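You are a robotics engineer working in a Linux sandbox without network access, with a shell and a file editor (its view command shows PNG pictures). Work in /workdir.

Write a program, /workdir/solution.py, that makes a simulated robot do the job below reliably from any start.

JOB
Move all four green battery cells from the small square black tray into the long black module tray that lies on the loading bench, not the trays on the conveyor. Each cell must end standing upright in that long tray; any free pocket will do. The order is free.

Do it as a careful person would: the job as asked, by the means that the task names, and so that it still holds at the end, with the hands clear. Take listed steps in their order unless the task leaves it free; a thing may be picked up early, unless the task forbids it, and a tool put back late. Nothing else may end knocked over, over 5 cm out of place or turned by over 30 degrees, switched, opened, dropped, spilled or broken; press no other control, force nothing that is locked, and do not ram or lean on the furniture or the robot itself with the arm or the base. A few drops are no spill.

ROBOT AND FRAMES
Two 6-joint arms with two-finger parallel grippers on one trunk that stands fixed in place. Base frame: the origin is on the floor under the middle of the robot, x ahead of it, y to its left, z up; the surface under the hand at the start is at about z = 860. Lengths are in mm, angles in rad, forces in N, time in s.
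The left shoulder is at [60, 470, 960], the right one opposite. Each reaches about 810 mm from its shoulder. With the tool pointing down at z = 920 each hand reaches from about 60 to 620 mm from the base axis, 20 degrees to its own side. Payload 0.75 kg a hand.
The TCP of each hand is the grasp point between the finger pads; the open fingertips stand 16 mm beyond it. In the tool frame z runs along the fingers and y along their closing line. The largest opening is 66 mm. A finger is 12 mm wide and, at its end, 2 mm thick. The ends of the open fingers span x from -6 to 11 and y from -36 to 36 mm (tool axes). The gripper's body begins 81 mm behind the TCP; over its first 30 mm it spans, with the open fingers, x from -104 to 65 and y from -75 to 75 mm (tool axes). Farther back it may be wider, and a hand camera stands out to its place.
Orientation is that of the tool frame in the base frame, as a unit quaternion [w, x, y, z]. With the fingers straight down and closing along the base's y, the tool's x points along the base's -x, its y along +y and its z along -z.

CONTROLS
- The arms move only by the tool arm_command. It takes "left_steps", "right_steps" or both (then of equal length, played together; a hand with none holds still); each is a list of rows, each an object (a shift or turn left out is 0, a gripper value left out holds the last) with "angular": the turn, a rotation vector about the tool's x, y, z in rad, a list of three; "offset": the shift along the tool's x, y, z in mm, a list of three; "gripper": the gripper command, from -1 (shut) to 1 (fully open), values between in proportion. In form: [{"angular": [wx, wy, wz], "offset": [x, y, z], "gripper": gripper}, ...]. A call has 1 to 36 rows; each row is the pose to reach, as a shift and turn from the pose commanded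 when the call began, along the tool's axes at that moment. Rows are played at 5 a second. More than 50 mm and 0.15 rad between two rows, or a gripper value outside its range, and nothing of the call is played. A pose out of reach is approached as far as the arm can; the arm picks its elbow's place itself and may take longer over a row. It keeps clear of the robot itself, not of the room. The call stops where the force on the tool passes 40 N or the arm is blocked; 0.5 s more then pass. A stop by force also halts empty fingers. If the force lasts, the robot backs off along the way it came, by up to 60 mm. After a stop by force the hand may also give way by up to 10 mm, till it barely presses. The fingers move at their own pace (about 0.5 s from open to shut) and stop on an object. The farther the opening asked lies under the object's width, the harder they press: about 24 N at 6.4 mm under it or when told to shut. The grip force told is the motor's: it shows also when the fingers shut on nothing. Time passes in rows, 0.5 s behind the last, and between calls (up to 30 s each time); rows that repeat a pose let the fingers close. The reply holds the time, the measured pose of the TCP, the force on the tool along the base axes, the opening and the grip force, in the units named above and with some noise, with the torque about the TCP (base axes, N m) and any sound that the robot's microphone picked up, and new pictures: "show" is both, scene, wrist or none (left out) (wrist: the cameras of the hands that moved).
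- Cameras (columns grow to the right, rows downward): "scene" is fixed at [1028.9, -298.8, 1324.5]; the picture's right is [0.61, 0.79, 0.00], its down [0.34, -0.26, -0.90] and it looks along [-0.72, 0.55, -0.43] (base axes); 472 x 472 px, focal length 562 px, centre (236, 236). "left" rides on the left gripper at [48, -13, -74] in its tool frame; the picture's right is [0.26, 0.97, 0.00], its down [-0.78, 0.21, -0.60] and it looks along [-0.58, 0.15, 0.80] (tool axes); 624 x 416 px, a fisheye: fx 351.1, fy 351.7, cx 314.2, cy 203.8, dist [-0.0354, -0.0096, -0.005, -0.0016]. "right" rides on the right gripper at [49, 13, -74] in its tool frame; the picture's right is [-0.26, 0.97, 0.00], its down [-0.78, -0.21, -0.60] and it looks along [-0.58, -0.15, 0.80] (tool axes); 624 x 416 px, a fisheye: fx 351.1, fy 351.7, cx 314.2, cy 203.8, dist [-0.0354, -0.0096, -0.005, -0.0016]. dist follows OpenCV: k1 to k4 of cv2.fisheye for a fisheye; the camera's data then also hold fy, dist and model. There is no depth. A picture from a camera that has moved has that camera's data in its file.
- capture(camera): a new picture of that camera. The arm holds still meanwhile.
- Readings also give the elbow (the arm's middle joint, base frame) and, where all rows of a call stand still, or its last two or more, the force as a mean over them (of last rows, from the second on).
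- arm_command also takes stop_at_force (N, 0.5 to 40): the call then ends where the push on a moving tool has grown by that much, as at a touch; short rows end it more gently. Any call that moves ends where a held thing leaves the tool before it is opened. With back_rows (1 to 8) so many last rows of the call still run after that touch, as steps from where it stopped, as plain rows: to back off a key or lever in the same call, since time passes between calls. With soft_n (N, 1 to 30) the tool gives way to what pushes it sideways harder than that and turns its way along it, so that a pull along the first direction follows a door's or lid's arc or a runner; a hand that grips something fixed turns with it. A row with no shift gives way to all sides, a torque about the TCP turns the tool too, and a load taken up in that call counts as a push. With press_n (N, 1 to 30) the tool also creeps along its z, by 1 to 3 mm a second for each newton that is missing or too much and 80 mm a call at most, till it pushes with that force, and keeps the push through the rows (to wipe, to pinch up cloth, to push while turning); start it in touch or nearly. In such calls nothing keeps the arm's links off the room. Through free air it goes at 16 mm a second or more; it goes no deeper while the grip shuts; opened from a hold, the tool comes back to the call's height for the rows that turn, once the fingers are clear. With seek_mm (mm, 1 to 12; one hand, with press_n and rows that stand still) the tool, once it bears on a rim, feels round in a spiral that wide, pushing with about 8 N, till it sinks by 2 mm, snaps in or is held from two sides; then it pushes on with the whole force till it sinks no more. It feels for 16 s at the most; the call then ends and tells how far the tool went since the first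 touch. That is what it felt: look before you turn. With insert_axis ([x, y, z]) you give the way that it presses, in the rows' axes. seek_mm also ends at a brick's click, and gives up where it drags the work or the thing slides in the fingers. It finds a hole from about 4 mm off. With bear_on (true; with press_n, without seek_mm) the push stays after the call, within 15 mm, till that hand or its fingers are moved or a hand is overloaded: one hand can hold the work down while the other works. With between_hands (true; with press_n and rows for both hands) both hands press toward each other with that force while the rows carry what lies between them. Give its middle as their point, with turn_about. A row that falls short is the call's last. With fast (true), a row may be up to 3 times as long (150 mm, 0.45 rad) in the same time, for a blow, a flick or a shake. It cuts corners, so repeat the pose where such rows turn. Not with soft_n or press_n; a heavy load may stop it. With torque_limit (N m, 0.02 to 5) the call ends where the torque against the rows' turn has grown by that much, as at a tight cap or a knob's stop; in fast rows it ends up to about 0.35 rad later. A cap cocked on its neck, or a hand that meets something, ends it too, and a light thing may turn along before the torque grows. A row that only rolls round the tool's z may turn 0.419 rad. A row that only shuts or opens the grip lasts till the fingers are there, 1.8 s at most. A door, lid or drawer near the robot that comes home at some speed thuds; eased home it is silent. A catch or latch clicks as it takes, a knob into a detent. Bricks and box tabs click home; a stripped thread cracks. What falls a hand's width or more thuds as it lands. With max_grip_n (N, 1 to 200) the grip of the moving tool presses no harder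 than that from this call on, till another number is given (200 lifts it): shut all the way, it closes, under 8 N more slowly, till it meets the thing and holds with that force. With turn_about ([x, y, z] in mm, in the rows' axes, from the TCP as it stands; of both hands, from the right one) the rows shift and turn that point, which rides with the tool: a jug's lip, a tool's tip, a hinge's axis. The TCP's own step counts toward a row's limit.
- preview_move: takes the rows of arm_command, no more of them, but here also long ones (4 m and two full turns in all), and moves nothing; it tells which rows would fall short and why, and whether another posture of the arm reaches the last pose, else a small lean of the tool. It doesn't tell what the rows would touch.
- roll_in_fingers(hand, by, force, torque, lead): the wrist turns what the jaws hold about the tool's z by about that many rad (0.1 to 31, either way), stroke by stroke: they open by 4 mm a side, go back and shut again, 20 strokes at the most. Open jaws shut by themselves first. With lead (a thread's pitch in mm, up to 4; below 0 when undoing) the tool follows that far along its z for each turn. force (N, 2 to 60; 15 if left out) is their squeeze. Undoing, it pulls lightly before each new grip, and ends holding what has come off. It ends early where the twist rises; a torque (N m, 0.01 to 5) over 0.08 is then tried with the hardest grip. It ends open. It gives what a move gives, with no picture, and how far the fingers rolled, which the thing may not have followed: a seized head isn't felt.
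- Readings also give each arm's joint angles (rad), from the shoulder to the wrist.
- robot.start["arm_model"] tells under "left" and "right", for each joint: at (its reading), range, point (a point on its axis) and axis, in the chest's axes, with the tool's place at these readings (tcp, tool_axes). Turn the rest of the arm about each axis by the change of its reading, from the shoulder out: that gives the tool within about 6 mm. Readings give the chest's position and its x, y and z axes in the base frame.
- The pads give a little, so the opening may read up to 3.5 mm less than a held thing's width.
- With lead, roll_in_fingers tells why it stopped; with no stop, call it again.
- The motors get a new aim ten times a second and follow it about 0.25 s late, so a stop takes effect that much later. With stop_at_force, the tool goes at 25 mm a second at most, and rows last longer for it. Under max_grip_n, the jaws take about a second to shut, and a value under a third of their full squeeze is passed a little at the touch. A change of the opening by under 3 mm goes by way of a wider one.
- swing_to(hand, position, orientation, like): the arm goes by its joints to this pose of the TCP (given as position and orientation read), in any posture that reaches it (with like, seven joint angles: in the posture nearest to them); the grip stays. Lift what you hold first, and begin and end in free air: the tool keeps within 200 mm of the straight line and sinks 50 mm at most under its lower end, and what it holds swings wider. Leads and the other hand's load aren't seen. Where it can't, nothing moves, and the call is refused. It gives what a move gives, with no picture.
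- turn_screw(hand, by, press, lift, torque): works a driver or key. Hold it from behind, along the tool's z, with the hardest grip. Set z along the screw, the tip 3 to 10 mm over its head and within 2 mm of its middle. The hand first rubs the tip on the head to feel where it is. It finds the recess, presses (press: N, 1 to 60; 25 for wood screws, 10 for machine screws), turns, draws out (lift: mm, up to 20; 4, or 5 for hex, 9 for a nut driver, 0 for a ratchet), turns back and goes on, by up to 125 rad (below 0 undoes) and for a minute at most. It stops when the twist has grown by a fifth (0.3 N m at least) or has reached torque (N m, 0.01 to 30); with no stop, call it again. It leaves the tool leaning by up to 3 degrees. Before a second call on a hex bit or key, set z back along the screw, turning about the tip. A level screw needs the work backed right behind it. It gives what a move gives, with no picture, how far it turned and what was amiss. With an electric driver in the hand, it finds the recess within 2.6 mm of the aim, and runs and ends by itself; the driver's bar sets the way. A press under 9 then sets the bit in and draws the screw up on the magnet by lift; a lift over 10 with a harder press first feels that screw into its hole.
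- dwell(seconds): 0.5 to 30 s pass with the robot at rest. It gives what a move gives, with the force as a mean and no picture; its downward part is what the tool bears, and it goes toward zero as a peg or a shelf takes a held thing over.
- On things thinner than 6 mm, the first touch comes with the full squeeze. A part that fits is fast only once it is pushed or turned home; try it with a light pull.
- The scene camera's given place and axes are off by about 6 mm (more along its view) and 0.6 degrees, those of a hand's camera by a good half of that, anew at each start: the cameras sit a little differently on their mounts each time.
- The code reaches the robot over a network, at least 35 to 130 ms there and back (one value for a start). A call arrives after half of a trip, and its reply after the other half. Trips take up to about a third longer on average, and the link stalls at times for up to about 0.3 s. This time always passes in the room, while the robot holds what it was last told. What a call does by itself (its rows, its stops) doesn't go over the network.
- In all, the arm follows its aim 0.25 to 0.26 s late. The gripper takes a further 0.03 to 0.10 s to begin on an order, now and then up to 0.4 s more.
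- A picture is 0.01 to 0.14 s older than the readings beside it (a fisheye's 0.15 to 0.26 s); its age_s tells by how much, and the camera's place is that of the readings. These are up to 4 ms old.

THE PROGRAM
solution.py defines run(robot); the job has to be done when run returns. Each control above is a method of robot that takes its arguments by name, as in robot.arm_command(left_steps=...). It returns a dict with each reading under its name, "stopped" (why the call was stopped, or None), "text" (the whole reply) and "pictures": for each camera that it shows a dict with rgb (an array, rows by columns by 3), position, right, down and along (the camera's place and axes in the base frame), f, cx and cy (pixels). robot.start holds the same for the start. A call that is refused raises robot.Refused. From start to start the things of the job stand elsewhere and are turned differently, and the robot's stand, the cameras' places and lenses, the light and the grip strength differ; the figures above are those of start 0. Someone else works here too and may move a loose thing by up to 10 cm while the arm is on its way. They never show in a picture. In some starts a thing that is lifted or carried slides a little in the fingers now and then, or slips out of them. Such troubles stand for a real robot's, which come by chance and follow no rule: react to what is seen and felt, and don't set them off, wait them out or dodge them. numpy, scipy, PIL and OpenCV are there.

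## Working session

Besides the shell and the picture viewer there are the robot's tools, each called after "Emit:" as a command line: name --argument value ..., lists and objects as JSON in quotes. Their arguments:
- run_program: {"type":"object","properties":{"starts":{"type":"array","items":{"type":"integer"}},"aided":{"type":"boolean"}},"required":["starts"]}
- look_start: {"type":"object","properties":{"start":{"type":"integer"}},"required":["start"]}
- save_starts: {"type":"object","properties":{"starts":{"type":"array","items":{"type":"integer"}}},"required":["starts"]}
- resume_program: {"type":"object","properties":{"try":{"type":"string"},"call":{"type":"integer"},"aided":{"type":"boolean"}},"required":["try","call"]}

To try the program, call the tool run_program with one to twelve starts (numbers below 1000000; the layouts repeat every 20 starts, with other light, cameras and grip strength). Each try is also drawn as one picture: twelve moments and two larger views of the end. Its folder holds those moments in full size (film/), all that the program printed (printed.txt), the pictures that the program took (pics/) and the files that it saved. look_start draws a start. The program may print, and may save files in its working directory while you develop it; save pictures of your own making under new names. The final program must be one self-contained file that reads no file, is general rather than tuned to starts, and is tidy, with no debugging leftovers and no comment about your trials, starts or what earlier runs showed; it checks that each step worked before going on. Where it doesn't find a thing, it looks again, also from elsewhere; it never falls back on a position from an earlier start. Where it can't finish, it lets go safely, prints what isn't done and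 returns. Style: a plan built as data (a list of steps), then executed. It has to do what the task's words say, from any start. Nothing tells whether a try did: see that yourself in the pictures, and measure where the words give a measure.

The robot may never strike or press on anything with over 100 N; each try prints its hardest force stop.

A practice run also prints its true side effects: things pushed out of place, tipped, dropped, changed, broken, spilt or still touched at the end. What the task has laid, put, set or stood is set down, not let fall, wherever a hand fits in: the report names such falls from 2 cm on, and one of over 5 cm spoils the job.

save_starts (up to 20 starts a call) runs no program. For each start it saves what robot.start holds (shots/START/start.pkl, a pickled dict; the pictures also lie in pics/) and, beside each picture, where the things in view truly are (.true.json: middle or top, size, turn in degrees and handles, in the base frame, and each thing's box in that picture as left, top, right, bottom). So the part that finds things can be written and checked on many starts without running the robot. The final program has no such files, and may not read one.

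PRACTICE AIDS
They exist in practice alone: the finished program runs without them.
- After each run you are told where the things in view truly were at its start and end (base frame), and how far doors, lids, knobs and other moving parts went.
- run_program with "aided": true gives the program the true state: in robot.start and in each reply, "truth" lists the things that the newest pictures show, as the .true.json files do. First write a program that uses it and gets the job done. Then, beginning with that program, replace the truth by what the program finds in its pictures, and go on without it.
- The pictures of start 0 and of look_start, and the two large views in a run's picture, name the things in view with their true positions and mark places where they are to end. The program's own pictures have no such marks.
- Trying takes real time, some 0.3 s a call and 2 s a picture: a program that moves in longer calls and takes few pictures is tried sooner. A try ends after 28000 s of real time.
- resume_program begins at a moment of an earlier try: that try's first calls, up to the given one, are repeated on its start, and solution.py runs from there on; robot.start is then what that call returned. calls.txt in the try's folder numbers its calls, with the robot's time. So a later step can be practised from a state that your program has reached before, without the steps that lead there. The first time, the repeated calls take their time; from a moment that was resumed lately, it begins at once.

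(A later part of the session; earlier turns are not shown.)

View /workdir/pics/slips4606.png

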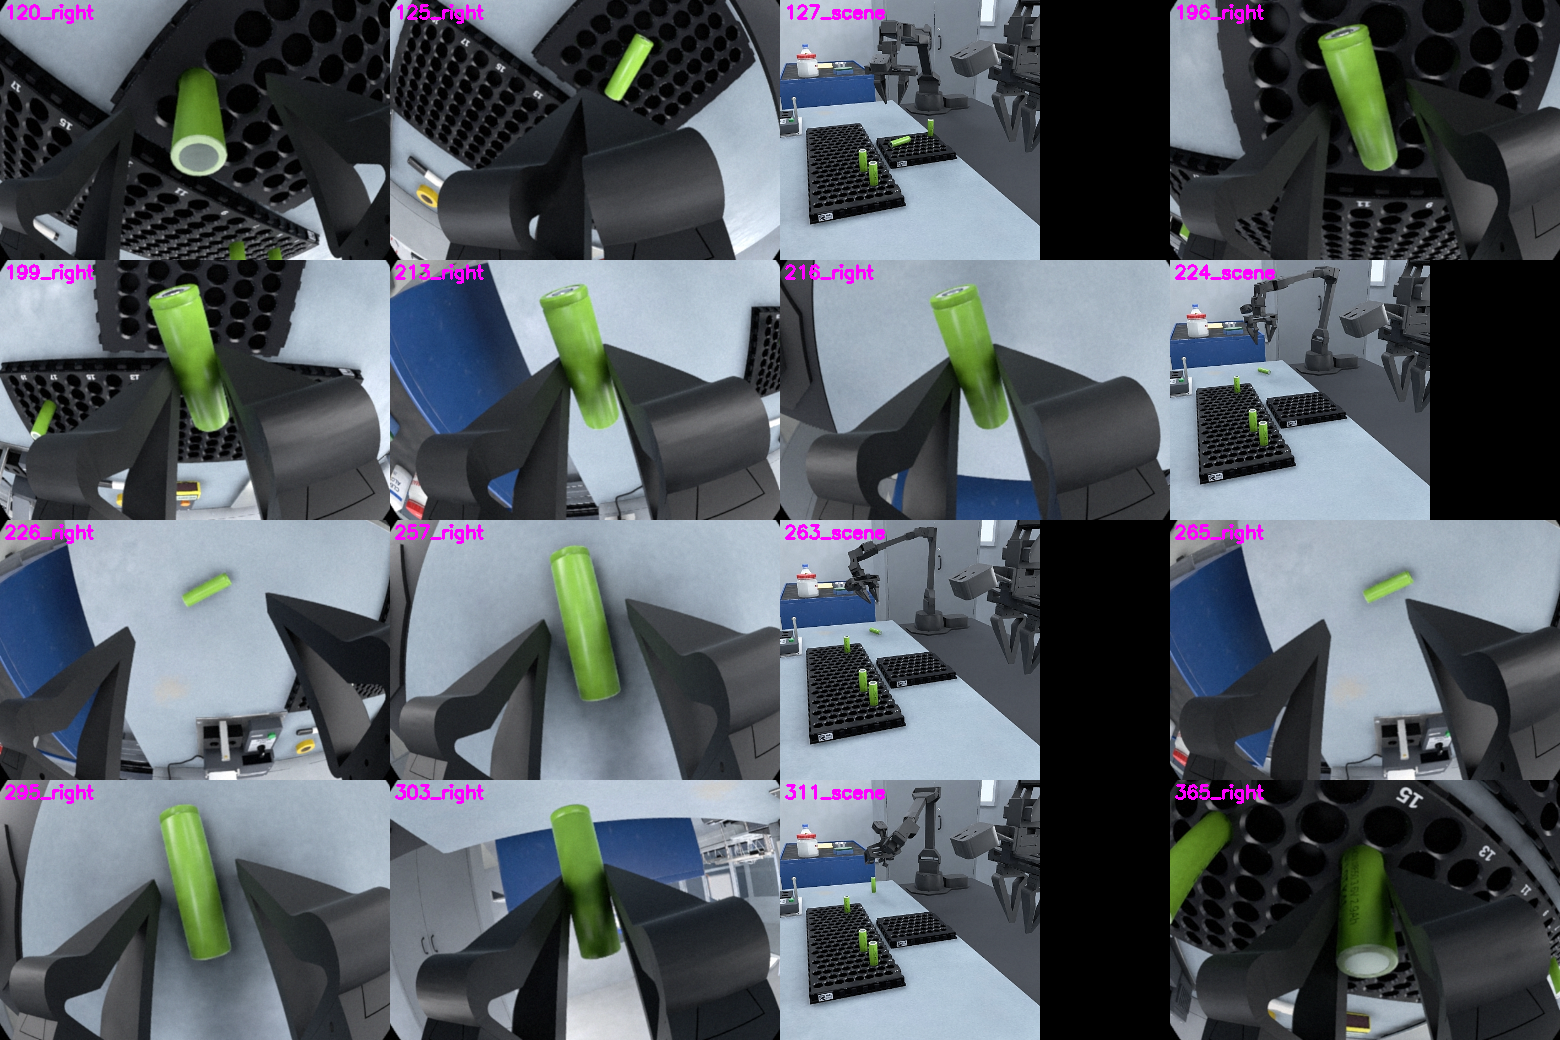

